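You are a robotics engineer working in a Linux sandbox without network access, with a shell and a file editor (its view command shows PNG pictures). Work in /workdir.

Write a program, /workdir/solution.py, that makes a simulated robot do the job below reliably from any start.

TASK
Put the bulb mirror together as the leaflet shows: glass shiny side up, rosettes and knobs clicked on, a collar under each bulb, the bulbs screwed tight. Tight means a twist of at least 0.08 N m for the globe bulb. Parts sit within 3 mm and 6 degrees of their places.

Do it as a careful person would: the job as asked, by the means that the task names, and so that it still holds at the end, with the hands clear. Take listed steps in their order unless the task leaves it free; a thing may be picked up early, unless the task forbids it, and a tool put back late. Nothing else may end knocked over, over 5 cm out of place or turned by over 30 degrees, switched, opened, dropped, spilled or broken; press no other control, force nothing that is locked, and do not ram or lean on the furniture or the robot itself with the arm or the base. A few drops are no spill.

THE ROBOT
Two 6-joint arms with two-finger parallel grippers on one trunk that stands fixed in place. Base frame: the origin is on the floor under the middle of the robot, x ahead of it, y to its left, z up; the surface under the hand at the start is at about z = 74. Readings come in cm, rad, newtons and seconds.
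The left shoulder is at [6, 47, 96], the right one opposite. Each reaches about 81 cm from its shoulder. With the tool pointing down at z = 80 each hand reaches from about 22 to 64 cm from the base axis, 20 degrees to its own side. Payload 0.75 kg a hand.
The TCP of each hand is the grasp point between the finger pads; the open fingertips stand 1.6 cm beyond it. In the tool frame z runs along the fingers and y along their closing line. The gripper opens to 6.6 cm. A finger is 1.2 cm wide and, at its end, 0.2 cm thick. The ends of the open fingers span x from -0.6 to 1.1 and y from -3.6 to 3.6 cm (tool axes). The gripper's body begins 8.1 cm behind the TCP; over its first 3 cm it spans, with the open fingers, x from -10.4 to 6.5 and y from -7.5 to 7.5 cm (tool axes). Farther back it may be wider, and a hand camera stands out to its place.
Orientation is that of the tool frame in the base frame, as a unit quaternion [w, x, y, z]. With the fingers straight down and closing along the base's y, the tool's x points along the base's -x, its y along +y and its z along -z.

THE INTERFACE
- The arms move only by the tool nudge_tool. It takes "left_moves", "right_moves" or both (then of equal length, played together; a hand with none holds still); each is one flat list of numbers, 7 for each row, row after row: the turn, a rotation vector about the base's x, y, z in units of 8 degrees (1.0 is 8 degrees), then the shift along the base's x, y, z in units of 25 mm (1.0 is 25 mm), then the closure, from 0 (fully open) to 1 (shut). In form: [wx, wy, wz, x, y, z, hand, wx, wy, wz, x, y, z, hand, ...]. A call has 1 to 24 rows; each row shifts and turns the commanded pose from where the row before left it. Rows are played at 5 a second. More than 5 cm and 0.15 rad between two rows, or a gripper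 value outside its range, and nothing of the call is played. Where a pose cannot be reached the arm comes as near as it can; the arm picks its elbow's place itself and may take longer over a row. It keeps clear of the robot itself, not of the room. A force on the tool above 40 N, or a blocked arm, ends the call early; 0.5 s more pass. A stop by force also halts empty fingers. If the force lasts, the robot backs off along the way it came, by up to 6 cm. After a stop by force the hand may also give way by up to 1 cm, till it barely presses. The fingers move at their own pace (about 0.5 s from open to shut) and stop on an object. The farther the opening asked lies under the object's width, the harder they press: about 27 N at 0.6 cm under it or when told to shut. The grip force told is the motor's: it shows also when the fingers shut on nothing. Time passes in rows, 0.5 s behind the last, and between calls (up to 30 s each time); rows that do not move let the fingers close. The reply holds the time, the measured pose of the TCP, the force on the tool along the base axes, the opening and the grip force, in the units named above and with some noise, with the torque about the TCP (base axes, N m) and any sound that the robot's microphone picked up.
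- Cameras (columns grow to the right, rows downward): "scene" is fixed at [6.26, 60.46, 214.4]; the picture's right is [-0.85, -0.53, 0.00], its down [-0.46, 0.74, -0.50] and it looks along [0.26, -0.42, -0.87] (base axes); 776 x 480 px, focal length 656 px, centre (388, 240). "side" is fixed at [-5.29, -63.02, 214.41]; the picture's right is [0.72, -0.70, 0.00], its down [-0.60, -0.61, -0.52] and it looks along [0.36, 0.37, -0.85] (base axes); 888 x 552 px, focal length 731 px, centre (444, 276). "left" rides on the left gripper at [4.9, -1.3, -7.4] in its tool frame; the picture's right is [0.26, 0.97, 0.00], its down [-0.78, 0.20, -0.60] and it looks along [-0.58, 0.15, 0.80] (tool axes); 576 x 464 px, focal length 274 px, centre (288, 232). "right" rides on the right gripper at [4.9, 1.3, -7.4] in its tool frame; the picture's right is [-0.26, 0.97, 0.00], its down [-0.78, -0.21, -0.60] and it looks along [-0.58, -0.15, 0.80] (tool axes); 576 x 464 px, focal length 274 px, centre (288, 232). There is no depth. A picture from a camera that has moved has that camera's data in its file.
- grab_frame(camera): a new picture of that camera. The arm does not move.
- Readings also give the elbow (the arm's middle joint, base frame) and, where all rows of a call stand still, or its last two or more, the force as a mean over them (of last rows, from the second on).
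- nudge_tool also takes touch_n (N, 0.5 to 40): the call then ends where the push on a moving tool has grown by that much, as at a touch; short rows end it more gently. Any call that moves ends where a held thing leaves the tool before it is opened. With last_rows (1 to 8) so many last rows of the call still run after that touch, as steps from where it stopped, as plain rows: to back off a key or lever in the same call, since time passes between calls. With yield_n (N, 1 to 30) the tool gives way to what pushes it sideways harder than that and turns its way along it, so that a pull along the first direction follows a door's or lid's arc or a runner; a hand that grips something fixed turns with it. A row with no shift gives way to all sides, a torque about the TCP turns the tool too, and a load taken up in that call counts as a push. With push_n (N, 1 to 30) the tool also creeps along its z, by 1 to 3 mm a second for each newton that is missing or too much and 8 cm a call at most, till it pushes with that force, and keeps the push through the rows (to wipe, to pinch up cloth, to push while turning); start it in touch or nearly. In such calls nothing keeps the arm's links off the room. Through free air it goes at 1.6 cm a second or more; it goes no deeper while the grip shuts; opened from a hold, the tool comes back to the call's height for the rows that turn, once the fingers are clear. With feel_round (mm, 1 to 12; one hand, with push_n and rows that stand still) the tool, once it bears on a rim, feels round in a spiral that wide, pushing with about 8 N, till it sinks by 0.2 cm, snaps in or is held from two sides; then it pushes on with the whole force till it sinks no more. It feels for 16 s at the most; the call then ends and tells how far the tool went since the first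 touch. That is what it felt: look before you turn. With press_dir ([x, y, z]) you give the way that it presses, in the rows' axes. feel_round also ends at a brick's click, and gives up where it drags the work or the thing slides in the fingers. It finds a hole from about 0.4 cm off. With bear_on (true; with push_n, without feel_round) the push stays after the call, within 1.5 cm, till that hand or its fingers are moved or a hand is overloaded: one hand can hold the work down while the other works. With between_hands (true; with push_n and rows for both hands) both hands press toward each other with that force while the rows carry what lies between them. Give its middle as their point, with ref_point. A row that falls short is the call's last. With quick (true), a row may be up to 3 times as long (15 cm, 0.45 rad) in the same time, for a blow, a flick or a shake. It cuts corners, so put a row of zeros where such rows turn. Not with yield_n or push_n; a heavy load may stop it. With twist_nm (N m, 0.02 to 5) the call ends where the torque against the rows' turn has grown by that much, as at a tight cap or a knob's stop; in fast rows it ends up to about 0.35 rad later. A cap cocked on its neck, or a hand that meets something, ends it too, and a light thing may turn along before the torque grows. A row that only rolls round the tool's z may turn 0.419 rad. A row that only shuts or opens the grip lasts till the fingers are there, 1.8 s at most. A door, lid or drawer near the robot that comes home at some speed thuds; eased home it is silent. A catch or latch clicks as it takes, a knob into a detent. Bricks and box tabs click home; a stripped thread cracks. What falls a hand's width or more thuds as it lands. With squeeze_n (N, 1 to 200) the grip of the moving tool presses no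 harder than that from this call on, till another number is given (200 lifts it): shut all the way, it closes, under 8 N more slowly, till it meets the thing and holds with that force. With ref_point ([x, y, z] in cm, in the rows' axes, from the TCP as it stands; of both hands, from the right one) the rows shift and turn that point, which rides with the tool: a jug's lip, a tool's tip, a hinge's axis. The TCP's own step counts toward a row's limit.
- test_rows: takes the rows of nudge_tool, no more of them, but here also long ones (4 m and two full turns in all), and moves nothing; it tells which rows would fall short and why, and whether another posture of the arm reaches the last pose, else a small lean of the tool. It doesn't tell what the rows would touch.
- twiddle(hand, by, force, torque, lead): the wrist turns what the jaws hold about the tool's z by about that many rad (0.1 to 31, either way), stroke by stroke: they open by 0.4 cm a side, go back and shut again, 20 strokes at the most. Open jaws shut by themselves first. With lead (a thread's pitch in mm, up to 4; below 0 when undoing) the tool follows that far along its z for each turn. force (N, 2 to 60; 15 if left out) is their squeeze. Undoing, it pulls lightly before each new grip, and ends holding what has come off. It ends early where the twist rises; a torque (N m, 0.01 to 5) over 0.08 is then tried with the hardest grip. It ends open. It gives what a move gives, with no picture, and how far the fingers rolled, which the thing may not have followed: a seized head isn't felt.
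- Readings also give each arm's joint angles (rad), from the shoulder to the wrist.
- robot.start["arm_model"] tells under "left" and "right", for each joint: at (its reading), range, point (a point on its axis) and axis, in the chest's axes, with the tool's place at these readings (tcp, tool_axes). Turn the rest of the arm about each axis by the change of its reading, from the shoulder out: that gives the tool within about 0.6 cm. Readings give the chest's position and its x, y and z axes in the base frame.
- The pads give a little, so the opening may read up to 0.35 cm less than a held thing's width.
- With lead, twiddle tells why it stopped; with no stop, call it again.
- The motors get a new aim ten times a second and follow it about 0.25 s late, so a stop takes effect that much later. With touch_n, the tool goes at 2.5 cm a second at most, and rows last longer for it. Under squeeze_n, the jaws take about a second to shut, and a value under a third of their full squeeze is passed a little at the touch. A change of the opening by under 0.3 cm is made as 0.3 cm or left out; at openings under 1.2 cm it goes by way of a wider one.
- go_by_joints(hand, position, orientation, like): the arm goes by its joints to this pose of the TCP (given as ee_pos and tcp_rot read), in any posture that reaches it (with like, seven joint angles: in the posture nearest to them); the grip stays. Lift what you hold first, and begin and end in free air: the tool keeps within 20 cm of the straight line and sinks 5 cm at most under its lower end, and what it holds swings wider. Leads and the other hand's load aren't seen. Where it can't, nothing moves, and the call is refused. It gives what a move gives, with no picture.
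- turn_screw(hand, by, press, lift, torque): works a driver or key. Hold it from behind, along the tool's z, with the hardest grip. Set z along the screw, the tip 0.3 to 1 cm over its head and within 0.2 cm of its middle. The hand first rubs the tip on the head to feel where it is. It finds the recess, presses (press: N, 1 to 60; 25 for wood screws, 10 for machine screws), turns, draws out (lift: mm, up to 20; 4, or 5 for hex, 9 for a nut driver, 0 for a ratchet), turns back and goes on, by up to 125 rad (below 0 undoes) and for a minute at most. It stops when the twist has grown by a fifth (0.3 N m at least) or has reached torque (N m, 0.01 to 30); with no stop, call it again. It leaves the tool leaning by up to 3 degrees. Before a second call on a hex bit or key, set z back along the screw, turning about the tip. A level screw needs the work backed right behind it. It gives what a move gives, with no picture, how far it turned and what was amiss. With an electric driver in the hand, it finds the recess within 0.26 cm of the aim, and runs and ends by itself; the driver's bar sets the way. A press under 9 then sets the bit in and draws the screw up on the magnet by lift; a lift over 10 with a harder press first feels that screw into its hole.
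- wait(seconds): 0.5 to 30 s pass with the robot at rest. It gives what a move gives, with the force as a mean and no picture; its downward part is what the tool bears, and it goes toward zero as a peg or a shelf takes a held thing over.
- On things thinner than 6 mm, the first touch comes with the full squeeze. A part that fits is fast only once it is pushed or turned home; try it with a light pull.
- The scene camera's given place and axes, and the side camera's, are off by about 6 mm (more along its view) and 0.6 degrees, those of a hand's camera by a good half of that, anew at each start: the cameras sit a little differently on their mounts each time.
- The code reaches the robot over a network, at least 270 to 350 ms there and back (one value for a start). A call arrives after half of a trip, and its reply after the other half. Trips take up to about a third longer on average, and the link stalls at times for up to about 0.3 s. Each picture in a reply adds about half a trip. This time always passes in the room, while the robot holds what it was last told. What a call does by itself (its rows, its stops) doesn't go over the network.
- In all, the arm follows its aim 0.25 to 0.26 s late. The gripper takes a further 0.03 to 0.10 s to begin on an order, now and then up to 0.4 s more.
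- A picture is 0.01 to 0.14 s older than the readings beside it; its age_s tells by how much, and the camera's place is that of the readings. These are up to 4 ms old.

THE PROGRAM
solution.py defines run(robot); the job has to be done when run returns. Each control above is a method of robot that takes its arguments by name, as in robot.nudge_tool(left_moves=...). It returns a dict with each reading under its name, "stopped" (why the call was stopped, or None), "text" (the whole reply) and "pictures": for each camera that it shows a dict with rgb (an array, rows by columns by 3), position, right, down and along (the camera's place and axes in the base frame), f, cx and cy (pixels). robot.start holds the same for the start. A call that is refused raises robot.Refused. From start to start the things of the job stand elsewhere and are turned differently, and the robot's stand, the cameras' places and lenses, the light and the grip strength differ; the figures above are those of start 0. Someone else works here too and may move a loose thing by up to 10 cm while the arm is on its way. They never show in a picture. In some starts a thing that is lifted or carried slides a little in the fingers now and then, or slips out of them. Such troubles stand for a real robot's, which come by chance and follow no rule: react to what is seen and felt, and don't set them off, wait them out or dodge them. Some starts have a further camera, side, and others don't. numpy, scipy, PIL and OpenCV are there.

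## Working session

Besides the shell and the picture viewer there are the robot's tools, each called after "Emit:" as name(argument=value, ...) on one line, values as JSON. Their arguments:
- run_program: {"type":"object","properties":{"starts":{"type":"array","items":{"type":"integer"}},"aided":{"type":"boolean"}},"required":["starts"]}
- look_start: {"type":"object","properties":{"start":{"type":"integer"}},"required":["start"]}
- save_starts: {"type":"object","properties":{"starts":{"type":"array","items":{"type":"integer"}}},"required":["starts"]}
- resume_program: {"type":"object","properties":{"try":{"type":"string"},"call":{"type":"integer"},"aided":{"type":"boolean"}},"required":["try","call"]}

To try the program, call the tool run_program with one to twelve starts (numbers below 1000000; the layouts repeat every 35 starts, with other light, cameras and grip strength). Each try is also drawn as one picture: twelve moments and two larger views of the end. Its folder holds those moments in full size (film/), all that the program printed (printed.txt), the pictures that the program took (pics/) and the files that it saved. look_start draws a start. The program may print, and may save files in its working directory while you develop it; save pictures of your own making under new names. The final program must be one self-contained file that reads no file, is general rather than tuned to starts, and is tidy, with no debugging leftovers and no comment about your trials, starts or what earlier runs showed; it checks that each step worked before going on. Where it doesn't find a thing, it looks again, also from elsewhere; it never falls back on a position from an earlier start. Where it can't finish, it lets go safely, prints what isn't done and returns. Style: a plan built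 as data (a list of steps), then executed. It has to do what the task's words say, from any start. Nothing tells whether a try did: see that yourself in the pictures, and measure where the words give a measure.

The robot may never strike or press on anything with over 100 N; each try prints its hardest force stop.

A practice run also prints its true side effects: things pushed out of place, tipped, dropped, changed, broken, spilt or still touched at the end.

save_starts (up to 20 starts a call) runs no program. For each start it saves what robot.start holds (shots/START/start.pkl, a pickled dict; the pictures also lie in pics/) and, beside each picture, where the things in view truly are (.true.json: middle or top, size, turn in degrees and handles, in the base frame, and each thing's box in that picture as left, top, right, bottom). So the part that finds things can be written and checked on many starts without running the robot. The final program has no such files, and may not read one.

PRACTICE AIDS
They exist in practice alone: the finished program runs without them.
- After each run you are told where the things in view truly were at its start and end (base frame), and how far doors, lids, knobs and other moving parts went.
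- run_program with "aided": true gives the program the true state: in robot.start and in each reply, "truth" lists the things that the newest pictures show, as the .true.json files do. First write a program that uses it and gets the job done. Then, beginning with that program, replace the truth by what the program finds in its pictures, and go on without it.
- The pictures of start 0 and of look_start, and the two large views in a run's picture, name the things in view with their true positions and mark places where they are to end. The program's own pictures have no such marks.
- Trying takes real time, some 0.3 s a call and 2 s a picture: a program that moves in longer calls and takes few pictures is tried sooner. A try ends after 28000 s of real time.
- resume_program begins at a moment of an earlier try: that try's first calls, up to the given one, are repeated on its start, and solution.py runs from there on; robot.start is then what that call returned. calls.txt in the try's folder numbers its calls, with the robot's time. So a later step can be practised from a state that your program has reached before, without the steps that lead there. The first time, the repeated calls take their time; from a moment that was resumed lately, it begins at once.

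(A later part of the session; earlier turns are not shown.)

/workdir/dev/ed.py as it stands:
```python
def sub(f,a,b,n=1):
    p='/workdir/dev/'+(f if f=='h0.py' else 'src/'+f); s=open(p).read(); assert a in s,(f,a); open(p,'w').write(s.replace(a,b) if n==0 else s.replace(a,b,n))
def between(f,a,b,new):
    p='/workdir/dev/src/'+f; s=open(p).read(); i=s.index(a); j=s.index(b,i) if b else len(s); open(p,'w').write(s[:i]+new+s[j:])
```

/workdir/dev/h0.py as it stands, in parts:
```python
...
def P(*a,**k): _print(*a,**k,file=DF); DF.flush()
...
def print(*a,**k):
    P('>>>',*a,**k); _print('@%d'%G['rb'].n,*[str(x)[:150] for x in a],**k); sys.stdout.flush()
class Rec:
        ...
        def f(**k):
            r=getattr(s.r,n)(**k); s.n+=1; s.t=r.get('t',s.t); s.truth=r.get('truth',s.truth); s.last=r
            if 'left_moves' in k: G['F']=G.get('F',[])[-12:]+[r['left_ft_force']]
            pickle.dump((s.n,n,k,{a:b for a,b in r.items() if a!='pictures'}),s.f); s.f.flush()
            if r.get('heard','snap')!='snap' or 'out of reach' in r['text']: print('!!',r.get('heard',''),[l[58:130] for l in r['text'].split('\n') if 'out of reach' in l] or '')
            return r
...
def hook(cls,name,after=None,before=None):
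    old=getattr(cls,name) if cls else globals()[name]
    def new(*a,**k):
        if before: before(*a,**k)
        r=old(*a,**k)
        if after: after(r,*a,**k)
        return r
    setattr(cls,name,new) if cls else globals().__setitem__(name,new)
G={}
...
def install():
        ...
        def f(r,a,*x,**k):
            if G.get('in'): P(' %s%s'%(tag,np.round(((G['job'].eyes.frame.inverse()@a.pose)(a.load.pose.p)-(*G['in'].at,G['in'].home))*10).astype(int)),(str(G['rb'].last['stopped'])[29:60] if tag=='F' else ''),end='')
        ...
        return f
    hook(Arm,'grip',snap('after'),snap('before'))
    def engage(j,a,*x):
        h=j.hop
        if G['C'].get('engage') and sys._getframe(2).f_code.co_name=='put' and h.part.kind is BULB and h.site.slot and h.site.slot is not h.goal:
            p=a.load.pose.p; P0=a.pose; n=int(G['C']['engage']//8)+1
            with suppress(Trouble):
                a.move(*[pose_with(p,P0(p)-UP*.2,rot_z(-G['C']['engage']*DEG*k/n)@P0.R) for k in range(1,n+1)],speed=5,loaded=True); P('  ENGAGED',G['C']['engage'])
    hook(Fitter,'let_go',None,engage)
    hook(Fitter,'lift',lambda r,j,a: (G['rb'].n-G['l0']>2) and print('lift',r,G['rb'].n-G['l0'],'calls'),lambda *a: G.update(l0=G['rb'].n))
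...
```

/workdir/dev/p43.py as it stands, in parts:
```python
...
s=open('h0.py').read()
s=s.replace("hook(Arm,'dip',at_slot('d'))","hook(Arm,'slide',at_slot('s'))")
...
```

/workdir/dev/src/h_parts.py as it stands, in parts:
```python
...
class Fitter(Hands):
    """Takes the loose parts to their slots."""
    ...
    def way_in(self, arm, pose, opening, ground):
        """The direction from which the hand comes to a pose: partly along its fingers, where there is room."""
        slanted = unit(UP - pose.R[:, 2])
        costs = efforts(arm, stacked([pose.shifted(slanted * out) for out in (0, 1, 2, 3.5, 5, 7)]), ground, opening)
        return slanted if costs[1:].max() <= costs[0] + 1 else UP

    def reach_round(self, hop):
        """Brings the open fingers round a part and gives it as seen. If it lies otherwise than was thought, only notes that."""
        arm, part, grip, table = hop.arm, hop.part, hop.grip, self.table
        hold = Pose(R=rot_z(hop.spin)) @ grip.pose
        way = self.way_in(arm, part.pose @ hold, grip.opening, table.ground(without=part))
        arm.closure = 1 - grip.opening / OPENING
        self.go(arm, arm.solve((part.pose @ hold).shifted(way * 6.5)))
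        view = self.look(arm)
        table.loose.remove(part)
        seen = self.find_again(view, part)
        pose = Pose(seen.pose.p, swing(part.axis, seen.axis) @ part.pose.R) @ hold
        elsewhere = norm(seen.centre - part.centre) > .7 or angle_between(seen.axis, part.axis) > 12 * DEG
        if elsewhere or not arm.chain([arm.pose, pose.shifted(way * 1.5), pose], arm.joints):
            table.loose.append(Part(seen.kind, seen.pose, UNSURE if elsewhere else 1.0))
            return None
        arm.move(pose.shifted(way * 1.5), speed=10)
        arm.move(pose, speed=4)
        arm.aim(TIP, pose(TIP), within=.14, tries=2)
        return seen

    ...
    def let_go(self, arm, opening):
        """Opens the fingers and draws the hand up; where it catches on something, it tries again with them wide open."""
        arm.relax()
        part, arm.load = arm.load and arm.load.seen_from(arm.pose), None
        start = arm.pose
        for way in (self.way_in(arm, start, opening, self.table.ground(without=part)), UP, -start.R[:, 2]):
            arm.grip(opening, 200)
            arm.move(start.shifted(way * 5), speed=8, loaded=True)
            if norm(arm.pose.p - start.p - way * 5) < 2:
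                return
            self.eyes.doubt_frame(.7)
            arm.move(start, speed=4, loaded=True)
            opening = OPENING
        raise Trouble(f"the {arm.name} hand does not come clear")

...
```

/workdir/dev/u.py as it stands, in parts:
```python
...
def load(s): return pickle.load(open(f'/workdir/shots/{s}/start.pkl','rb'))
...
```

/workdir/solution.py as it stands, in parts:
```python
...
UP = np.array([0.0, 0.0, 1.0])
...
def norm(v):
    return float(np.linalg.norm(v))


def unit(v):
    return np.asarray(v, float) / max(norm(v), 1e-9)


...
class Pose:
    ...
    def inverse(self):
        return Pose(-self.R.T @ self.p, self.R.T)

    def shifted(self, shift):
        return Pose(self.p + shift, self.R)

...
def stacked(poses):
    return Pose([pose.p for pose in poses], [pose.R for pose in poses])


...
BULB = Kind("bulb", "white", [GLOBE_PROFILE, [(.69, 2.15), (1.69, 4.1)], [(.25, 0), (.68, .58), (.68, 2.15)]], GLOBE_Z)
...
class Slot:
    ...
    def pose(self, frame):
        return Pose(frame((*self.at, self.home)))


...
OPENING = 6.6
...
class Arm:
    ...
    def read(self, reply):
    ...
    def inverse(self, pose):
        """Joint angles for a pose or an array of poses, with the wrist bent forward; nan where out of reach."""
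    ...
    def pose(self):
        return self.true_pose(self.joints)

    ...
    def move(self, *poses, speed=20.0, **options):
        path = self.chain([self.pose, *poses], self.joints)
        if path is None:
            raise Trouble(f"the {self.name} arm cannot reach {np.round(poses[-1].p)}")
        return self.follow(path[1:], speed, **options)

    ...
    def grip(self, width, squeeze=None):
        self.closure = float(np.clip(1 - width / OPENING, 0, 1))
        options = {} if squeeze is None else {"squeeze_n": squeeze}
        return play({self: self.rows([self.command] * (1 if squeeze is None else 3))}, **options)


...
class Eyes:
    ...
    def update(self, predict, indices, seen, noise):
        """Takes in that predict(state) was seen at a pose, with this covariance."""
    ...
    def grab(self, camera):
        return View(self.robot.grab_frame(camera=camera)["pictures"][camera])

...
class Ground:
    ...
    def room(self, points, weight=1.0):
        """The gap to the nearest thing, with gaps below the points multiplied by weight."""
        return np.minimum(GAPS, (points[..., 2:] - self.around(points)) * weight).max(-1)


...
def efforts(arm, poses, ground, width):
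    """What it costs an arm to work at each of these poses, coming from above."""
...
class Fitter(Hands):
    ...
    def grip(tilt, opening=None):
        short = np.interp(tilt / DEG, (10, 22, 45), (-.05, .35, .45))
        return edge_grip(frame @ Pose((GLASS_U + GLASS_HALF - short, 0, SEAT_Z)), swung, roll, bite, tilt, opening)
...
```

View /workdir/v/a.png

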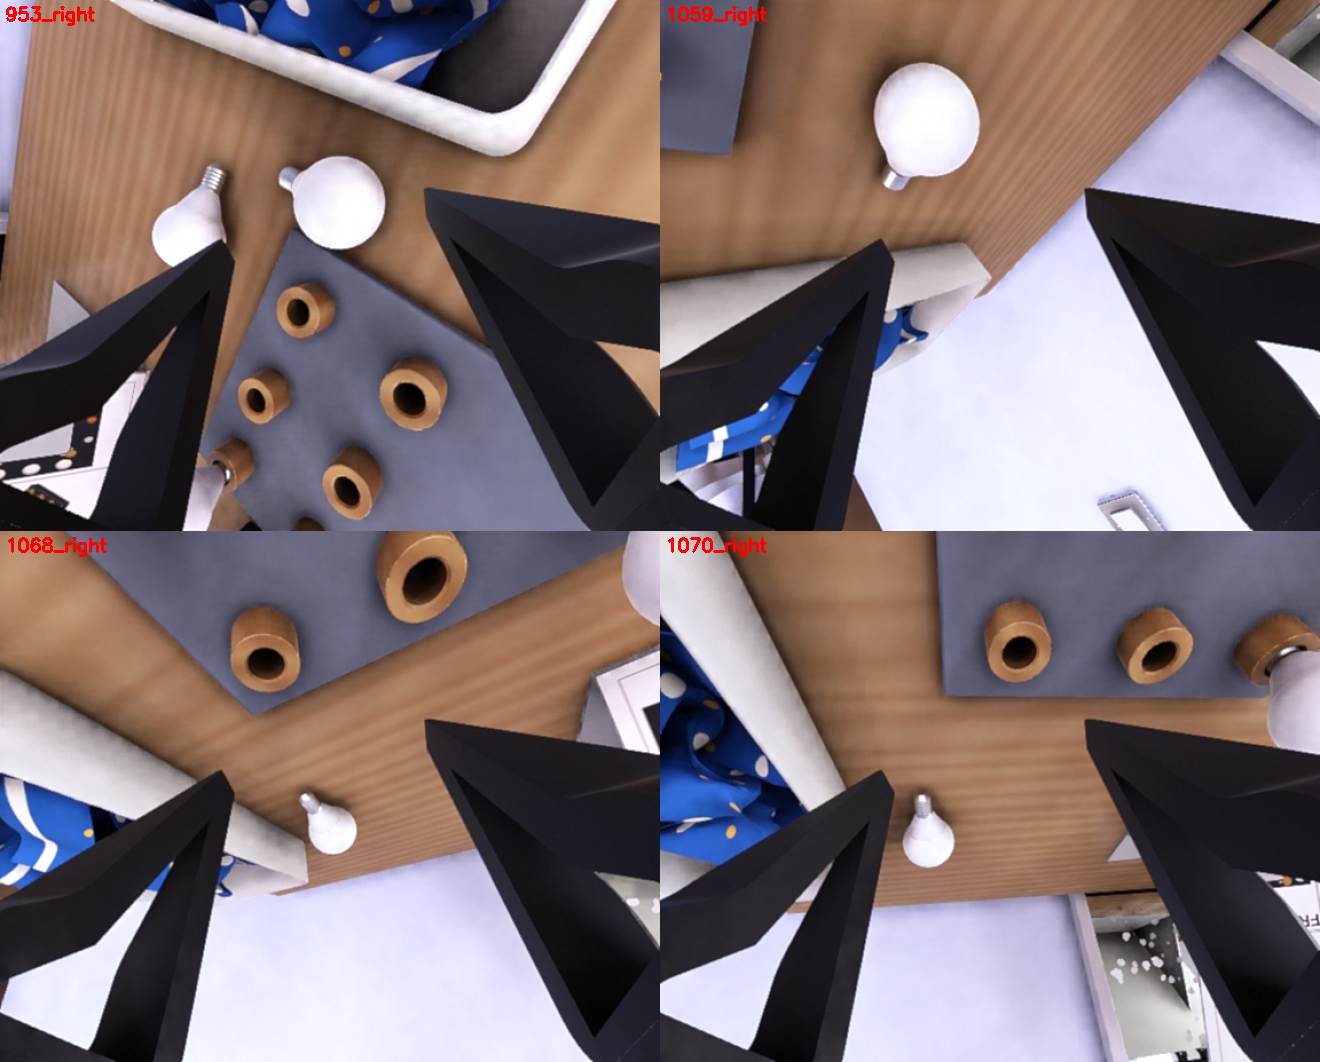

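```bash
cd /workdir/dev; grep -n -E "let_go|way_in" src/*.py; cat ed.py; cat build.py; ls -d src_bak*; diff -rq src src_bak10 && echo same10; python3 - <<'E'
import json
t=json.load(open('/workdir/shots/799/pics/'+[f for f in __import__('os').listdir('/workdir/shots/799/pics') if f.endswith('true.json')][0]))
for x in (t if isinstance(t,list) else t.get('things',t)):
    if 'bulb' in str(x)[:80]: print(x)
E
```

```text
src/h_parts.py:38:            self.let_go(arm, grip.opening)
src/h_parts.py:86:                self.let_go(arm, min(OPENING, arm.width + 1.2))
src/h_parts.py:108:    def way_in(self, arm, pose, opening, ground):
src/h_parts.py:118:        way = self.way_in(arm, part.pose @ hold, grip.opening, table.ground(without=part))
src/h_parts.py:141:            self.let_go(arm, OPENING)
src/h_parts.py:160:            self.let_go(arm, grip.opening)
src/h_parts.py:235:        self.let_go(arm, grip.opening)
src/h_parts.py:297:        self.let_go(arm, 0)
src/h_parts.py:347:    def let_go(self, arm, opening):
src/h_parts.py:352:        for way in (self.way_in(arm, start, opening, self.table.ground(without=part)), UP, -start.R[:, 2]):
src/h_parts.py:410:        self.let_go(arm, grip.opening)
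def sub(f,a,b,n=1):
    p='/workdir/dev/'+(f if f=='h0.py' else 'src/'+f); s=open(p).read(); assert a in s,(f,a); open(p,'w').write(s.replace(a,b) if n==0 else s.replace(a,b,n))
def between(f,a,b,new):
    p='/workdir/dev/src/'+f; s=open(p).read(); i=s.index(a); j=s.index(b,i) if b else len(s); open(p,'w').write(s[:i]+new+s[j:])
import sys,glob
parts=sorted(glob.glob('/workdir/dev/src/*.py'))
src=''.join(open(p).read() for p in parts)
open('/workdir/dev/core.py','w').write(src)
if len(sys.argv)>1 and sys.argv[1]!='final':
    src+="\n\nimport sys; sys.path.insert(0,'/workdir/dev')\nfrom lib0 import Log\nimport pickle, time\nnp.set_printoptions(precision=2,suppress=True,linewidth=170)\n"+''.join(open(f'/workdir/dev/{a}.py').read() for a in sys.argv[1:])
if len(sys.argv)>1: open('/workdir/solution.py','w').write(src)
src_bak1
src_bak10
src_bak2
src_bak3
src_bak4
src_bak5
src_bak6
src_bak7
src_bak8
src_bak9
same10
{'name': 'bulb mirror frame', 'centre': [54.9, 9.9, 76.8], 'size': [36.0, 29.0, 5.6], 'yaw': -86.0, 'tilt': 0, 'foot_top_z': [74.0, 79.6], 'box': [337, 215, 482, 364]}
{'name': 'bulb collar', 'centre': [52.4, -14.8, 75.9], 'size': [4.2, 4.0, 2.2], 'yaw': 130.0, 'tilt': 0, 'foot_top_z': [74.8, 77.0], 'box': [421, 352, 439, 372]}
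{'name': 'bulb collar', 'centre': [50.8, -22.5, 75.9], 'size': [4.2, 4.0, 2.2], 'yaw': -90.0, 'tilt': 0, 'foot_top_z': [74.8, 77.0], 'box': [429, 380, 448, 401]}
{'name': 'bulb collar', 'centre': [52.7, -33.5, 75.6], 'size': [4.2, 4.0, 2.2], 'yaw': 134.0, 'tilt': 16, 'foot_top_z': [73.8, 77.5], 'box': [459, 416, 480, 438]}
{'name': 'bulb collar', 'centre': [45.8, -13.9, 75.9], 'size': [4.2, 4.0, 2.2], 'yaw': -99.0, 'tilt': 0, 'foot_top_z': [74.8, 77.0], 'box': [393, 360, 412, 381]}
{'name': 'bulb collar', 'centre': [41.6, -20.7, 75.9], 'size': [4.2, 4.0, 2.2], 'yaw': -161.0, 'tilt': 0, 'foot_top_z': [74.8, 77.0], 'box': [389, 390, 408, 412]}
{'name': 'bulb collar', 'centre': [39.9, -30.1, 75.9], 'size': [4.2, 4.0, 2.2], 'yaw': 41.0, 'tilt': 0, 'foot_top_z': [74.8, 77.0], 'box': [399, 427, 419, 449]}
{'name': 'globe bulb', 'centre': [66.8, -15.9, 78.6], 'size': [4.5, 4.5, 7.7], 'yaw': -90.0, 'tilt': 0, 'foot_top_z': [74.8, 82.5], 'box': [478, 322, 497, 343]}
{'name': 'globe bulb', 'centre': [68.9, -35.2, 75.7], 'size': [4.5, 4.5, 7.7], 'yaw': 4.0, 'tilt': 71, 'foot_top_z': [72.4, 79.1], 'box': [522, 395, 551, 415]}
{'name': 'globe bulb', 'centre': [77.1, -29.9, 75.7], 'size': [4.5, 4.5, 7.7], 'yaw': -73.0, 'tilt': 71, 'foot_top_z': [72.4, 79.1], 'box': [541, 356, 568, 384]}
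{'name': 'globe bulb', 'centre': [59.8, -15.9, 78.6], 'size': [4.5, 4.5, 7.7], 'yaw': -90.0, 'tilt': 0, 'foot_top_z': [74.8, 82.5], 'box': [451, 333, 471, 355]}
{'name': 'globe bulb', 'centre': [59.8, -22.5, 78.6], 'size': [4.5, 4.5, 7.7], 'yaw': -90.0, 'tilt': 0, 'foot_top_z': [74.8, 82.5], 'box': [464, 355, 484, 377]}
{'name': 'globe bulb', 'centre': [59.8, -29.1, 78.6], 'size': [4.5, 4.5, 7.7], 'yaw': -90.0, 'tilt': 0, 'foot_top_z': [74.8, 82.5], 'box': [479, 377, 499, 399]}
```

```bash
cd /workdir/dev; cat > p62.py <<'E'
from ed import *
between('h_parts.py','    def way_in(','    def reach_round(','''    def way_in(self, arm, pose, opening, ground):
        """The direction from which the hand comes to a pose: along its pads and partly along its fingers, where there is room."""
        for way in (UP - pose.R[:, 2], UP):
            way = unit(way - pose.R[:, 1] * (pose.R[:, 1] @ way))
            costs = efforts(arm, stacked([pose.shifted(way * out) for out in (0, 1, 2, 3.5, 5, 7)]), ground, opening)
            if costs[1:].max() <= costs[0] + 1:
                return way
        return UP

''')
sub('h_parts.py','self.let_go(arm, OPENING)\n','self.let_go(arm, OPENING, speed=2)\n')
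sub('h_parts.py','def let_go(self, arm, opening):','def let_go(self, arm, opening, speed=8):')
sub('h_parts.py','arm.move(start.shifted(way * 5), speed=8, loaded=True)','arm.move(start.shifted(way * 5), speed=speed, loaded=True)')
sub('h0.py',"    def engage(j,a,*x):",'''    def phase(tag,a):
        h=G['job'].hop; v=G['job'].eyes.grab(a.name); cv2.imwrite('roll_%d_%s.png'%(G['rb'].n,tag),v.rgb[:,:,::-1])
        T=[t for t in (G['rb'].truth or []) if 'globe' in t['name'] and t['tilt']>30]; t=min(T,key=lambda t:norm(t['centre']-h.part.centre),default=None)
        P('   PHASE',tag,G['rb'].n,'w%.2f'%a.width,t and (t['centre'],t['yaw'],t['tilt']),'tool',t and a.pose.inverse()(np.array(t['centre'])))
    def roll_move(r,a,*x,**k):
        h=G['job'].hop; who=sys._getframe(2).f_code.co_name
        if h and h.rolling and who in ('roll','let_go') and G.get('rolling'): phase('moved_'+who,a)
    def roll_grip(r,a,*x):
        h=G['job'].hop; who=sys._getframe(2).f_code.co_name
        if h and h.rolling and who in ('roll','let_go') and G.get('rolling'): phase('grip_'+who,a)
    def rounded(r,j,h):
        if h.rolling and r: P('   cage',h.grip.pose.inverse()(BULB.middle),'z',h.arm.pose.R[:,2],'y',h.arm.pose.R[:,1]); phase('round',h.arm)
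    hook(Arm,'move',roll_move); hook(Arm,'grip',roll_grip); hook(Fitter,'reach_round',rounded)
    hook(Fitter,'roll',lambda *a: G.update(rolling=False),lambda *a: G.update(rolling=True))
    if G['C'].get('old'):
        def old_way(self, arm, pose, opening, ground):
            slanted = unit(UP - pose.R[:, 2])
            costs = efforts(arm, stacked([pose.shifted(slanted * out) for out in (0, 1, 2, 3.5, 5, 7)]), ground, opening)
            return slanted if costs[1:].max() <= costs[0] + 1 else UP
        Fitter.way_in=old_way; new_go=Fitter.let_go; Fitter.let_go=lambda j,a,o,speed=8: new_go(j,a,o)
    hook(Fitter,'way_in',lambda r,j,a,p,*x: abs(p.R[2,1])>.12 and P('   way',r,'y %.2f z %.2f'%(r@p.R[:,1],r@p.R[:,2])))
    def engage(j,a,*x):''')
sub('h0.py',"hook(Fitter,'let_go',None,engage)","pass")
E
PYTHONPATH=. python3 p62.py; cat > cfg.json <<'E'
{"*": {"tries": 3, "skip": [4, 5, 6, 7, 8, 9, 10, 11, 12, 13, 14, 15, 16, 17, 18, 19, 20, 22, 24, 26, 28, 30, 32], "last": 32},
 "274": {"old": 1}, "309": {"old": 1}, "344": {"old": 1}, "379": {"old": 1}}
E
python3 build.py h0; python3 -c "import ast;ast.parse(open('/workdir/solution.py').read())"
```

```text
(no output)
```

Emit:
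run_program(starts=[274,309,344,379,414,449,484,519,291,326,283,318], aided=true)

```text
start 274: the program ran to its end; ended at 1121 s after 495 calls; force stops 0; side effects: none; picture: runs/056_start274/film.png
truly, at the start (base frame, cm): bulb mirror frame middle [54.9, 9.9, 76.8], turned -86.0 degrees; square looking glass middle [60.8, 41.7, 76.8], turned -91.0 degrees; bulb collar middle [52.4, -14.8, 75.9], turned 130.0 degrees; bulb collar middle [50.8, -22.5, 75.9], turned -90.0 degrees; bulb collar middle [52.7, -33.5, 75.6], turned 134.0 degrees; bulb collar middle [45.8, -13.9, 75.9], turned -99.0 degrees; bulb collar middle [41.6, -20.7, 75.9], turned -161.0 degrees; bulb collar middle [39.9, -30.1, 75.9], turned 41.0 degrees; globe bulb middle [66.8, -15.9, 78.6], turned -90.0 degrees; globe bulb middle [68.9, -35.2, 75.7], turned 4.0 degrees; globe bulb middle [77.1, -29.9, 75.7], turned -73.0 degrees; globe bulb middle [59.8, -15.9, 78.6], turned -90.0 degrees; globe bulb middle [59.8, -22.5, 78.6], turned -90.0 degrees; globe bulb middle [59.8, -29.1, 78.6], turned -90.0 degrees; corner rosette middle [47.8, 49.8, 75.5], turned -91.0 degrees; corner rosette middle [47.7, 44.5, 75.5], turned -91.0 degrees
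truly, at the end (base frame, cm): bulb mirror frame middle [51.8, 7.8, 76.8], turned -97.0 degrees; square looking glass middle [60.8, 41.7, 76.8], turned -91.0 degrees; bulb collar middle [52.4, -14.8, 75.9], turned 131.0 degrees; bulb collar middle [50.8, -22.5, 75.9], turned -90.0 degrees; bulb collar middle [52.7, -33.5, 75.6], turned 134.0 degrees; bulb collar middle [45.8, -13.9, 75.9], turned -99.0 degrees; bulb collar middle [41.6, -20.7, 75.9], turned -161.0 degrees; bulb collar middle [39.9, -30.1, 75.9], turned 41.0 degrees; globe bulb middle [44.1, -6.2, 82.2], turned -42.0 degrees; globe bulb middle [52.5, -7.2, 82.2], turned -126.0 degrees; globe bulb middle [47.5, 23.2, 82.2], turned -135.0 degrees; globe bulb middle [56.0, 22.2, 82.2], turned -90.0 degrees; globe bulb middle [61.0, -8.2, 82.2], turned -111.0 degrees; globe bulb middle [64.4, 21.2, 82.2], turned -91.0 degrees; corner rosette middle [47.8, 49.8, 75.5], turned -91.0 degrees; corner rosette middle [47.7, 44.5, 75.5], turned -91.0 degrees
@441 set the bulb at (-6.0, -14.8): no bulb is within reach
@495 left [] cpu 267

start 309: the program ran to its end; ended at 1168 s after 511 calls; force stops 0; side effects: none; picture: runs/056_start309/film.png
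truly, at the start (base frame, cm): bulb mirror frame middle [54.9, 9.9, 76.8], turned -86.0 degrees; square looking glass middle [60.8, 41.7, 76.8], turned -91.0 degrees; bulb collar middle [52.4, -14.8, 75.9], turned 130.0 degrees; bulb collar middle [50.8, -22.5, 75.9], turned -90.0 degrees; bulb collar middle [52.7, -33.5, 75.6], turned 134.0 degrees; bulb collar middle [45.8, -13.9, 75.9], turned -99.0 degrees; bulb collar middle [41.6, -20.7, 75.9], turned -161.0 degrees; bulb collar middle [39.9, -30.1, 75.9], turned 41.0 degrees; globe bulb middle [66.8, -15.9, 78.6], turned -90.0 degrees; globe bulb middle [68.9, -35.2, 75.7], turned 4.0 degrees; globe bulb middle [77.1, -29.9, 75.7], turned -73.0 degrees; globe bulb middle [59.8, -15.9, 78.6], turned -90.0 degrees; globe bulb middle [59.8, -22.5, 78.6], turned -90.0 degrees; globe bulb middle [59.8, -29.1, 78.6], turned -90.0 degrees; corner rosette middle [47.8, 49.8, 75.5], turned -91.0 degrees; corner rosette middle [47.7, 44.5, 75.5], turned -91.0 degrees
truly, at the end (base frame, cm): bulb mirror frame middle [51.8, 7.8, 76.8], turned -97.0 degrees; square looking glass middle [60.8, 41.7, 76.8], turned -91.0 degrees; bulb collar middle [52.4, -14.8, 75.9], turned 130.0 degrees; bulb collar middle [50.8, -22.5, 75.9], turned -90.0 degrees; bulb collar middle [52.7, -33.5, 75.6], turned 134.0 degrees; bulb collar middle [45.8, -13.9, 75.9], turned -99.0 degrees; bulb collar middle [41.6, -20.7, 75.9], turned -161.0 degrees; bulb collar middle [39.9, -30.1, 75.9], turned 41.0 degrees; globe bulb middle [44.0, -6.2, 82.2], turned -129.0 degrees; globe bulb middle [52.4, -7.2, 82.2], turned -166.0 degrees; globe bulb middle [47.6, 23.2, 82.2], turned -38.0 degrees; globe bulb middle [56.1, 22.1, 82.2],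 turned -22.0 degrees; globe bulb middle [60.8, -8.3, 82.2], turned -110.0 degrees; globe bulb middle [64.5, 21.1, 82.2], turned -91.0 degrees; corner rosette middle [47.8, 49.8, 75.5], turned -91.0 degrees; corner rosette middle [47.7, 44.5, 75.5], turned -91.0 degrees
@456 set the bulb at (-6.0, -14.8): no bulb is within reach
@511 left [] cpu 275

start 344: the program ran to its end; ended at 1154 s after 497 calls; force stops 0; side effects: none; picture: runs/056_start344/film.png
truly, at the start (base frame, cm): bulb mirror frame middle [54.9, 9.9, 76.8], turned -86.0 degrees; square looking glass middle [60.8, 41.7, 76.8], turned -91.0 degrees; bulb collar middle [52.4, -14.8, 75.9], turned 130.0 degrees; bulb collar middle [50.8, -22.5, 75.9], turned -90.0 degrees; bulb collar middle [52.7, -33.5, 75.6], turned 134.0 degrees; bulb collar middle [45.8, -13.9, 75.9], turned -99.0 degrees; bulb collar middle [41.6, -20.7, 75.9], turned -161.0 degrees; bulb collar middle [39.9, -30.1, 75.9], turned 41.0 degrees; globe bulb middle [66.8, -15.9, 78.6], turned -90.0 degrees; globe bulb middle [68.9, -35.2, 75.7], turned 4.0 degrees; globe bulb middle [77.1, -29.9, 75.7], turned -73.0 degrees; globe bulb middle [59.8, -15.9, 78.6], turned -90.0 degrees; globe bulb middle [59.8, -22.5, 78.6], turned -90.0 degrees; globe bulb middle [59.8, -29.1, 78.6], turned -90.0 degrees; corner rosette middle [47.8, 49.8, 75.5], turned -91.0 degrees; corner rosette middle [47.7, 44.5, 75.5], turned -91.0 degrees
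truly, at the end (base frame, cm): bulb mirror frame middle [51.7, 7.7, 76.8], turned -97.0 degrees; square looking glass middle [60.8, 41.7, 76.8], turned -91.0 degrees; bulb collar middle [52.4, -14.8, 75.9], turned 130.0 degrees; bulb collar middle [50.8, -22.5, 75.9], turned -90.0 degrees; bulb collar middle [52.7, -33.5, 75.6], turned 134.0 degrees; bulb collar middle [45.8, -13.9, 75.9], turned -99.0 degrees; bulb collar middle [41.6, -20.7, 75.9], turned -161.0 degrees; bulb collar middle [39.9, -30.1, 75.9], turned 41.0 degrees; globe bulb middle [44.0, -6.3, 82.2], turned -130.0 degrees; globe bulb middle [52.5, -7.3, 82.2], turned -107.0 degrees; globe bulb middle [47.5, 23.1, 82.2], turned -165.0 degrees; globe bulb middle [56.0, 22.1, 82.2], turned 30.0 degrees; globe bulb middle [60.9, -8.3, 82.2], turned -111.0 degrees; globe bulb middle [64.4, 21.1, 82.2], turned -31.0 degrees; corner rosette middle [47.8, 49.8, 75.5], turned -91.0 degrees; corner rosette middle [47.7, 44.5, 75.5], turned -91.0 degrees
@444 set the bulb at (-6.0, -14.8): no bulb is within reach
@497 left [] cpu 273

start 379: the program ran to its end; ended at 1267 s after 551 calls; force stops 0; side effects: none; picture: runs/056_start379/film.png
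truly, at the start (base frame, cm): bulb mirror frame middle [54.9, 9.9, 76.8], turned -86.0 degrees; square looking glass middle [60.8, 41.7, 76.8], turned -91.0 degrees; bulb collar middle [52.4, -14.8, 75.9], turned 130.0 degrees; bulb collar middle [50.8, -22.5, 75.9], turned -90.0 degrees; bulb collar middle [52.7, -33.5, 75.6], turned 134.0 degrees; bulb collar middle [45.8, -13.9, 75.9], turned -99.0 degrees; bulb collar middle [41.6, -20.7, 75.9], turned -161.0 degrees; bulb collar middle [39.9, -30.1, 75.9], turned 41.0 degrees; globe bulb middle [66.8, -15.9, 78.6], turned -90.0 degrees; globe bulb middle [68.9, -35.2, 75.7], turned 4.0 degrees; globe bulb middle [77.1, -29.9, 75.7], turned -73.0 degrees; globe bulb middle [59.8, -15.9, 78.6], turned -90.0 degrees; globe bulb middle [59.8, -22.5, 78.6], turned -90.0 degrees; globe bulb middle [59.8, -29.1, 78.6], turned -90.0 degrees; corner rosette middle [47.8, 49.8, 75.5], turned -91.0 degrees; corner rosette middle [47.7, 44.5, 75.5], turned -91.0 degrees
truly, at the end (base frame, cm): bulb mirror frame middle [51.8, 7.8, 76.8], turned -97.0 degrees; square looking glass middle [60.8, 41.7, 76.8], turned -91.0 degrees; bulb collar middle [52.1, -14.9, 75.9], turned 130.0 degrees; bulb collar middle [50.4, -22.5, 75.9], turned -91.0 degrees; bulb collar middle [52.4, -33.7, 75.6], turned 140.0 degrees; bulb collar middle [45.5, -13.9, 75.9], turned -100.0 degrees; bulb collar middle [41.2, -20.6, 75.9], turned -162.0 degrees; bulb collar middle [39.3, -30.0, 75.9], turned 40.0 degrees; globe bulb middle [47.6, 23.3, 82.2], turned -41.0 degrees; globe bulb middle [52.6, -7.1, 82.2], turned -163.0 degrees; globe bulb middle [44.1, -6.1, 82.2], turned 102.0 degrees; globe bulb middle [56.1, 22.2, 82.2],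 turned 30.0 degrees; globe bulb middle [61.0, -8.1, 82.2], turned -110.0 degrees; globe bulb middle [64.5, 21.2, 82.2], turned -90.0 degrees; corner rosette middle [47.8, 49.8, 75.5], turned -91.0 degrees; corner rosette middle [47.7, 44.5, 75.5], turned -91.0 degrees
@374 set the bulb at (-6.0, 14.8): no bulb is within reach
@474 set the bulb at (-6.0, -14.8): no bulb is within reach
@551 left [] cpu 298

start 414: the program ran to its end; ended at 1174 s after 515 calls; force stops 0; side effects: none; picture: runs/056_start414/film.png
truly, at the start (base frame, cm): bulb mirror frame middle [54.9, 9.9, 76.8], turned -86.0 degrees; square looking glass middle [60.8, 41.7, 76.8], turned -91.0 degrees; bulb collar middle [52.4, -14.8, 75.9], turned 130.0 degrees; bulb collar middle [50.8, -22.5, 75.9], turned -90.0 degrees; bulb collar middle [52.7, -33.5, 75.6], turned 134.0 degrees; bulb collar middle [45.8, -13.9, 75.9], turned -99.0 degrees; bulb collar middle [41.6, -20.7, 75.9], turned -161.0 degrees; bulb collar middle [39.9, -30.1, 75.9], turned 41.0 degrees; globe bulb middle [66.8, -15.9, 78.6], turned -90.0 degrees; globe bulb middle [68.9, -35.2, 75.7], turned 4.0 degrees; globe bulb middle [77.1, -29.9, 75.7], turned -73.0 degrees; globe bulb middle [59.8, -15.9, 78.6], turned -90.0 degrees; globe bulb middle [59.8, -22.5, 78.6], turned -90.0 degrees; globe bulb middle [59.8, -29.1, 78.6], turned -90.0 degrees; corner rosette middle [47.8, 49.8, 75.5], turned -91.0 degrees; corner rosette middle [47.7, 44.5, 75.5], turned -91.0 degrees
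truly, at the end (base frame, cm): bulb mirror frame middle [51.7, 7.7, 76.8], turned -97.0 degrees; square looking glass middle [60.8, 41.7, 76.8], turned -91.0 degrees; bulb collar middle [52.4, -14.8, 75.9], turned 130.0 degrees; bulb collar middle [50.8, -22.5, 75.9], turned -90.0 degrees; bulb collar middle [52.7, -33.5, 75.6], turned 134.0 degrees; bulb collar middle [45.8, -13.9, 75.9], turned -99.0 degrees; bulb collar middle [41.6, -20.7, 75.9], turned -161.0 degrees; bulb collar middle [39.9, -30.1, 75.9], turned 41.0 degrees; globe bulb middle [47.6, 23.1, 82.2], turned -70.0 degrees; globe bulb middle [52.4, -7.3, 82.2], turned -132.0 degrees; globe bulb middle [43.9, -6.2, 82.2], turned -109.0 degrees; globe bulb middle [56.0, 22.1, 82.2], turned 31.0 degrees; globe bulb middle [60.8, -8.3, 82.2], turned -111.0 degrees; globe bulb middle [64.5, 21.0, 82.2], turned -100.0 degrees; corner rosette middle [47.8, 49.8, 75.5], turned -91.0 degrees; corner rosette middle [47.7, 44.5, 75.5], turned -91.0 degrees
@389 set the bulb at (-6.0, 14.8): no bulb is within reach
@515 left [] cpu 277

start 449: the program ran to its end; ended at 1327 s after 539 calls; force stops 0; side effects: none; picture: runs/056_start449/film.png
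truly, at the start (base frame, cm): bulb mirror frame middle [54.9, 9.9, 76.8], turned -86.0 degrees; square looking glass middle [60.8, 41.7, 76.8], turned -91.0 degrees; bulb collar middle [52.4, -14.8, 75.9], turned 130.0 degrees; bulb collar middle [50.8, -22.5, 75.9], turned -90.0 degrees; bulb collar middle [52.7, -33.5, 75.6], turned 134.0 degrees; bulb collar middle [45.8, -13.9, 75.9], turned -99.0 degrees; bulb collar middle [41.6, -20.7, 75.9], turned -161.0 degrees; bulb collar middle [39.9, -30.1, 75.9], turned 41.0 degrees; globe bulb middle [66.8, -15.9, 78.6], turned -90.0 degrees; globe bulb middle [68.9, -35.2, 75.7], turned 4.0 degrees; globe bulb middle [77.1, -29.9, 75.7], turned -73.0 degrees; globe bulb middle [59.8, -15.9, 78.6], turned -90.0 degrees; globe bulb middle [59.8, -22.5, 78.6], turned -90.0 degrees; globe bulb middle [59.8, -29.1, 78.6], turned -90.0 degrees; corner rosette middle [47.8, 49.8, 75.5], turned -91.0 degrees; corner rosette middle [47.7, 44.5, 75.5], turned -91.0 degrees
truly, at the end (base frame, cm): bulb mirror frame middle [51.9, 7.7, 76.8], turned -96.0 degrees; square looking glass middle [60.8, 41.7, 76.8], turned -91.0 degrees; bulb collar middle [52.4, -14.8, 75.9], turned 130.0 degrees; bulb collar middle [50.8, -22.5, 75.9], turned -90.0 degrees; bulb collar middle [52.7, -33.5, 75.6], turned 134.0 degrees; bulb collar middle [45.8, -13.9, 75.9], turned -99.0 degrees; bulb collar middle [41.6, -20.7, 75.9], turned -161.0 degrees; bulb collar middle [39.9, -30.1, 75.9], turned 41.0 degrees; globe bulb middle [47.6, 23.0, 82.2], turned 170.0 degrees; globe bulb middle [52.8, -7.3, 82.2], turned -138.0 degrees; globe bulb middle [80.1, -30.0, 75.7], turned -11.0 degrees; globe bulb middle [56.0, 22.1, 82.2],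 turned -90.0 degrees; globe bulb middle [61.2, -8.3, 82.2], turned -110.0 degrees; globe bulb middle [64.5, 21.2, 82.2], turned -90.0 degrees; corner rosette middle [47.8, 49.8, 75.5], turned -91.0 degrees; corner rosette middle [47.7, 44.5, 75.5], turned -91.0 degrees
@370 set the bulb at (-6.0, 14.8): no bulb is within reach
@469 set the bulb at (-6.0, -14.8): no bulb is within reach
@501 set the bulb at (-6.0, -14.8): no bulb is within reach
@533 set the bulb at (-6.0, -14.8): no bulb is within reach
@539 left [31] cpu 319

start 484: the program ran to its end; ended at 1287 s after 541 calls; force stops 0; side effects: none; picture: runs/056_start484/film.png
truly, at the start (base frame, cm): bulb mirror frame middle [54.9, 9.9, 76.8], turned -86.0 degrees; square looking glass middle [60.8, 41.7, 76.8], turned -91.0 degrees; bulb collar middle [52.4, -14.8, 75.9], turned 130.0 degrees; bulb collar middle [50.8, -22.5, 75.9], turned -90.0 degrees; bulb collar middle [52.7, -33.5, 75.6], turned 134.0 degrees; bulb collar middle [45.8, -13.9, 75.9], turned -99.0 degrees; bulb collar middle [41.6, -20.7, 75.9], turned -161.0 degrees; bulb collar middle [39.9, -30.1, 75.9], turned 41.0 degrees; globe bulb middle [66.8, -15.9, 78.6], turned -90.0 degrees; globe bulb middle [68.9, -35.2, 75.7], turned 4.0 degrees; globe bulb middle [77.1, -29.9, 75.7], turned -73.0 degrees; globe bulb middle [59.8, -15.9, 78.6], turned -90.0 degrees; globe bulb middle [59.8, -22.5, 78.6], turned -90.0 degrees; globe bulb middle [59.8, -29.1, 78.6], turned -90.0 degrees; corner rosette middle [47.8, 49.8, 75.5], turned -91.0 degrees; corner rosette middle [47.7, 44.5, 75.5], turned -91.0 degrees
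truly, at the end (base frame, cm): bulb mirror frame middle [51.8, 7.8, 76.8], turned -97.0 degrees; square looking glass middle [60.8, 41.7, 76.8], turned -91.0 degrees; bulb collar middle [52.4, -14.8, 75.9], turned 130.0 degrees; bulb collar middle [50.8, -22.5, 75.9], turned -90.0 degrees; bulb collar middle [52.7, -33.6, 75.6], turned 135.0 degrees; bulb collar middle [45.8, -13.9, 75.9], turned -99.0 degrees; bulb collar middle [41.6, -20.7, 75.9], turned -161.0 degrees; bulb collar middle [39.9, -30.1, 75.9], turned 41.0 degrees; globe bulb middle [47.6, 23.2, 82.2], turned -70.0 degrees; globe bulb middle [52.6, -7.1, 82.2], turned -136.0 degrees; globe bulb middle [80.2, -30.0, 75.7], turned -12.0 degrees; globe bulb middle [56.0, 22.2, 82.2], turned 31.0 degrees; globe bulb middle [61.1, -8.1, 82.2], turned -130.0 degrees; globe bulb middle [64.5, 21.3, 82.2], turned -90.0 degrees; corner rosette middle [47.8, 49.8, 75.5], turned -91.0 degrees; corner rosette middle [47.7, 44.5, 75.5], turned -91.0 degrees
@393 set the bulb at (-6.0, 14.8): no bulb is within reach
@475 set the bulb at (-6.0, -14.8): no bulb is within reach
@503 set the bulb at (-6.0, -14.8): no bulb is within reach
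@535 set the bulb at (-6.0, -14.8): no bulb is within reach
@541 left [31] cpu 329

start 519: the program ran to its end; ended at 1194 s after 528 calls; force stops 0; side effects: none; picture: runs/056_start519/film.png
truly, at the start (base frame, cm): bulb mirror frame middle [54.9, 9.9, 76.8], turned -86.0 degrees; square looking glass middle [60.8, 41.7, 76.8], turned -91.0 degrees; bulb collar middle [52.4, -14.8, 75.9], turned 130.0 degrees; bulb collar middle [50.8, -22.5, 75.9], turned -90.0 degrees; bulb collar middle [52.7, -33.5, 75.6], turned 134.0 degrees; bulb collar middle [45.8, -13.9, 75.9], turned -99.0 degrees; bulb collar middle [41.6, -20.7, 75.9], turned -161.0 degrees; bulb collar middle [39.9, -30.1, 75.9], turned 41.0 degrees; globe bulb middle [66.8, -15.9, 78.6], turned -90.0 degrees; globe bulb middle [68.9, -35.2, 75.7], turned 4.0 degrees; globe bulb middle [77.1, -29.9, 75.7], turned -73.0 degrees; globe bulb middle [59.8, -15.9, 78.6], turned -90.0 degrees; globe bulb middle [59.8, -22.5, 78.6], turned -90.0 degrees; globe bulb middle [59.8, -29.1, 78.6], turned -90.0 degrees; corner rosette middle [47.8, 49.8, 75.5], turned -91.0 degrees; corner rosette middle [47.7, 44.5, 75.5], turned -91.0 degrees
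truly, at the end (base frame, cm): bulb mirror frame middle [51.9, 7.7, 76.8], turned -96.0 degrees; square looking glass middle [60.8, 41.7, 76.8], turned -91.0 degrees; bulb collar middle [52.4, -14.8, 75.9], turned 130.0 degrees; bulb collar middle [50.8, -22.5, 75.9], turned -90.0 degrees; bulb collar middle [52.7, -33.5, 75.6], turned 134.0 degrees; bulb collar middle [45.8, -13.9, 75.9], turned -99.0 degrees; bulb collar middle [41.6, -20.7, 75.9], turned -161.0 degrees; bulb collar middle [39.9, -30.1, 75.9], turned 41.0 degrees; globe bulb middle [44.3, -6.3, 82.2], turned -130.0 degrees; globe bulb middle [52.7, -7.3, 82.2], turned -120.0 degrees; globe bulb middle [47.5, 23.1, 82.2], turned -67.0 degrees; globe bulb middle [56.0, 22.2, 82.2], turned -30.0 degrees; globe bulb middle [61.2, -8.2, 82.2], turned -129.0 degrees; globe bulb middle [64.4, 21.2, 82.2], turned -40.0 degrees; corner rosette middle [47.8, 49.8, 75.5], turned -91.0 degrees; corner rosette middle [47.7, 44.5, 75.5], turned -91.0 degrees
@476 set the bulb at (-6.0, -14.8): no bulb is within reach
@528 left [] cpu 281

start 291: the program ran to its end; ended at 878 s after 381 calls; force stops 0; side effects: none; picture: runs/056_start291/film.png
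truly, at the start (base frame, cm): bulb mirror frame middle [55.0, 4.3, 76.8], turned -90.0 degrees; square looking glass middle [60.5, 36.3, 76.8], turned -90.0 degrees; bulb collar middle [48.7, -22.4, 75.9], turned 91.0 degrees; bulb collar middle [50.0, -28.1, 75.9], turned -88.0 degrees; bulb collar middle [50.3, -34.7, 75.9], turned -88.0 degrees; bulb collar middle [42.8, -21.8, 75.9], turned -88.0 degrees; bulb collar middle [43.0, -28.4, 75.9], turned -88.0 degrees; bulb collar middle [41.8, -34.4, 75.9], turned 6.0 degrees; globe bulb middle [64.3, -31.5, 77.1], turned 129.0 degrees; globe bulb middle [73.5, -20.9, 75.7], turned 162.0 degrees; globe bulb middle [77.2, -31.8, 75.7], turned -44.0 degrees; globe bulb middle [58.8, -21.2, 78.6], turned -88.0 degrees; globe bulb middle [59.0, -27.8, 78.6], turned -88.0 degrees; globe bulb middle [59.3, -34.4, 78.6], turned -88.0 degrees; corner rosette middle [46.1, 44.8, 75.5], turned -9.0 degrees; corner rosette middle [47.4, 38.9, 75.5], turned -90.0 degrees
truly, at the end (base frame, cm): bulb mirror frame middle [53.2, 3.5, 76.8], turned -96.0 degrees; square looking glass middle [60.5, 36.3, 76.8], turned -90.0 degrees; bulb collar middle [48.7, -22.4, 75.9], turned 91.0 degrees; bulb collar middle [50.0, -28.1, 75.9], turned -88.0 degrees; bulb collar middle [50.3, -34.7, 75.9], turned -88.0 degrees; bulb collar middle [42.8, -21.8, 75.9], turned -88.0 degrees; bulb collar middle [43.0, -28.3, 75.9], turned -88.0 degrees; bulb collar middle [41.8, -34.4, 75.9], turned 6.0 degrees; globe bulb middle [54.1, -11.5, 82.2], turned -70.0 degrees; globe bulb middle [45.7, -10.6, 82.2], turned 124.0 degrees; globe bulb middle [48.9, 18.9, 82.2], turned -120.0 degrees; globe bulb middle [62.6, -12.4, 82.2], turned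 -29.0 degrees; globe bulb middle [57.3, 17.9, 82.2], turned 61.0 degrees; globe bulb middle [65.8, 17.0, 82.2], turned -114.0 degrees; corner rosette middle [46.1, 44.8, 75.5], turned -9.0 degrees; corner rosette middle [47.4, 38.9, 75.5], turned -90.0 degrees
@132 lift True 5 calls
@381 left [] cpu 234

start 326: the program ran to its end; ended at 884 s after 387 calls; force stops 0; side effects: none; picture: runs/056_start326/film.png
truly, at the start (base frame, cm): bulb mirror frame middle [55.0, 4.3, 76.8], turned -90.0 degrees; square looking glass middle [60.5, 36.3, 76.8], turned -90.0 degrees; bulb collar middle [48.7, -22.4, 75.9], turned 91.0 degrees; bulb collar middle [50.0, -28.1, 75.9], turned -88.0 degrees; bulb collar middle [50.3, -34.7, 75.9], turned -88.0 degrees; bulb collar middle [42.8, -21.8, 75.9], turned -88.0 degrees; bulb collar middle [43.0, -28.4, 75.9], turned -88.0 degrees; bulb collar middle [41.8, -34.4, 75.9], turned 6.0 degrees; globe bulb middle [64.3, -31.5, 77.1], turned 129.0 degrees; globe bulb middle [73.5, -20.9, 75.7], turned 162.0 degrees; globe bulb middle [77.2, -31.8, 75.7], turned -44.0 degrees; globe bulb middle [58.8, -21.2, 78.6], turned -88.0 degrees; globe bulb middle [59.0, -27.8, 78.6], turned -88.0 degrees; globe bulb middle [59.3, -34.4, 78.6], turned -88.0 degrees; corner rosette middle [46.1, 44.8, 75.5], turned -9.0 degrees; corner rosette middle [47.4, 38.9, 75.5], turned -90.0 degrees
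truly, at the end (base frame, cm): bulb mirror frame middle [53.6, 3.4, 76.8], turned -95.0 degrees; square looking glass middle [60.5, 36.3, 76.8], turned -90.0 degrees; bulb collar middle [48.7, -22.4, 75.9], turned 91.0 degrees; bulb collar middle [50.0, -28.1, 75.9], turned -88.0 degrees; bulb collar middle [50.3, -34.7, 75.9], turned -88.0 degrees; bulb collar middle [42.8, -21.8, 75.9], turned -88.0 degrees; bulb collar middle [43.0, -28.4, 75.9], turned -88.0 degrees; bulb collar middle [41.8, -34.4, 75.9], turned 6.0 degrees; globe bulb middle [54.8, -11.6, 82.2], turned -90.0 degrees; globe bulb middle [46.3, -10.8, 82.2], turned 114.0 degrees; globe bulb middle [48.9, 18.7, 82.2], turned -115.0 degrees; globe bulb middle [63.3, -12.3, 82.2], turned -28.0 degrees; globe bulb middle [57.4, 17.9, 82.2], turned 112.0 degrees; globe bulb middle [65.8, 17.2, 82.2], turned -113.0 degrees; corner rosette middle [46.1, 44.8, 75.5], turned -9.0 degrees; corner rosette middle [47.4, 38.9, 75.5], turned -90.0 degrees
@130 lift True 5 calls
@319 set the bulb at (-6.0, -14.8): the bulb cannot be set down as it is held
@387 left [] cpu 207

start 283: the program ran to its end; ended at 1109 s after 472 calls; force stops 0; side effects: none; picture: runs/056_start283/film.png
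truly, at the start (base frame, cm): bulb mirror frame middle [47.6, 8.7, 76.8], turned -91.0 degrees; square looking glass middle [56.9, 41.7, 76.8], turned -90.0 degrees; bulb collar middle [45.8, -15.9, 75.9], turned -90.0 degrees; bulb collar middle [45.8, -22.5, 75.9], turned -90.0 degrees; bulb collar middle [45.8, -29.1, 75.9], turned -90.0 degrees; bulb collar middle [35.2, -14.0, 75.9], turned 41.0 degrees; bulb collar middle [38.8, -22.5, 75.9], turned -90.0 degrees; bulb collar middle [33.7, -32.0, 75.6], turned 130.0 degrees; globe bulb middle [61.8, -15.9, 78.6], turned -90.0 degrees; globe bulb middle [72.1, -12.8, 75.7], turned -22.0 degrees; globe bulb middle [66.5, -34.9, 75.7], turned -61.0 degrees; globe bulb middle [54.8, -15.9, 78.6], turned -90.0 degrees; globe bulb middle [51.2, -21.0, 76.5], turned 116.0 degrees; globe bulb middle [44.2, -34.4, 75.7], turned 122.0 degrees; corner rosette middle [43.8, 49.7, 75.5], turned -90.0 degrees; corner rosette middle [43.8, 44.4, 75.5], turned -90.0 degrees
truly, at the end (base frame, cm): bulb mirror frame middle [47.6, 8.7, 76.8], turned -91.0 degrees; square looking glass middle [56.9, 41.7, 76.8], turned -90.0 degrees; bulb collar middle [45.8, -15.9, 75.9], turned -90.0 degrees; bulb collar middle [45.8, -22.5, 75.9], turned -90.0 degrees; bulb collar middle [45.8, -29.1, 75.9], turned -90.0 degrees; bulb collar middle [35.2, -14.0, 75.9], turned 41.0 degrees; bulb collar middle [38.8, -22.5, 75.9], turned -90.0 degrees; bulb collar middle [33.7, -32.0, 75.6], turned 130.0 degrees; globe bulb middle [58.4, -6.3, 82.2], turned -90.0 degrees; globe bulb middle [41.4, -6.0, 82.2], turned 107.0 degrees; globe bulb middle [41.9, 23.6, 82.2], turned 67.0 degrees; globe bulb middle [58.9, 23.3, 82.2], turned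 51.0 degrees; globe bulb middle [50.4, 23.4, 82.2], turned -88.0 degrees; globe bulb middle [49.9, -6.1, 82.2], turned 1.0 degrees; corner rosette middle [43.8, 49.7, 75.5], turned -90.0 degrees; corner rosette middle [43.8, 44.4, 75.5], turned -90.0 degrees
@375 set the bulb at (-6.0, -14.8): no bulb is within reach
@472 left [] cpu 287

start 318: the program ran to its end; ended at 1166 s after 509 calls; force stops 0; side effects: none; picture: runs/056_start318/film.png
truly, at the start (base frame, cm): bulb mirror frame middle [47.6, 8.6, 76.8], turned -91.0 degrees; square looking glass middle [56.9, 41.7, 76.8], turned -90.0 degrees; bulb collar middle [45.8, -15.9, 75.9], turned -90.0 degrees; bulb collar middle [45.8, -22.5, 75.9], turned -90.0 degrees; bulb collar middle [45.8, -29.1, 75.9], turned -90.0 degrees; bulb collar middle [35.2, -14.0, 75.9], turned 41.0 degrees; bulb collar middle [38.8, -22.5, 75.9], turned -90.0 degrees; bulb collar middle [33.7, -32.0, 75.6], turned 130.0 degrees; globe bulb middle [61.8, -15.9, 78.6], turned -90.0 degrees; globe bulb middle [72.1, -12.9, 75.7], turned -22.0 degrees; globe bulb middle [66.4, -34.9, 75.7], turned -61.0 degrees; globe bulb middle [54.8, -15.9, 78.6], turned -90.0 degrees; globe bulb middle [51.2, -21.0, 76.5], turned 116.0 degrees; globe bulb middle [44.2, -34.4, 75.7], turned 122.0 degrees; corner rosette middle [43.8, 49.7, 75.5], turned -90.0 degrees; corner rosette middle [43.8, 44.4, 75.5], turned -90.0 degrees
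truly, at the end (base frame, cm): bulb mirror frame middle [47.6, 8.7, 76.8], turned -91.0 degrees; square looking glass middle [56.9, 41.7, 76.8], turned -90.0 degrees; bulb collar middle [45.8, -15.9, 75.9], turned -90.0 degrees; bulb collar middle [45.8, -22.5, 75.9], turned -89.0 degrees; bulb collar middle [45.8, -29.1, 75.9], turned -90.0 degrees; bulb collar middle [35.2, -14.0, 75.9], turned 41.0 degrees; bulb collar middle [38.8, -22.5, 75.9], turned -90.0 degrees; bulb collar middle [33.7, -32.0, 75.6], turned 130.0 degrees; globe bulb middle [58.3, -6.4, 82.2], turned -91.0 degrees; globe bulb middle [41.3, -6.0, 82.2], turned -62.0 degrees; globe bulb middle [41.9, 23.6, 82.2], turned -49.0 degrees; globe bulb middle [58.9, 23.2, 82.2], turned 0.0 degrees; globe bulb middle [50.4, 23.4, 82.2], turned 92.0 degrees; globe bulb middle [49.8, -6.2, 82.2], turned -2.0 degrees; corner rosette middle [43.8, 49.7, 75.5], turned -90.0 degrees; corner rosette middle [43.8, 44.4, 75.5], turned -90.0 degrees
@412 set the bulb at (-6.0, -14.8): no bulb is within reach
@509 left [] cpu 282
```

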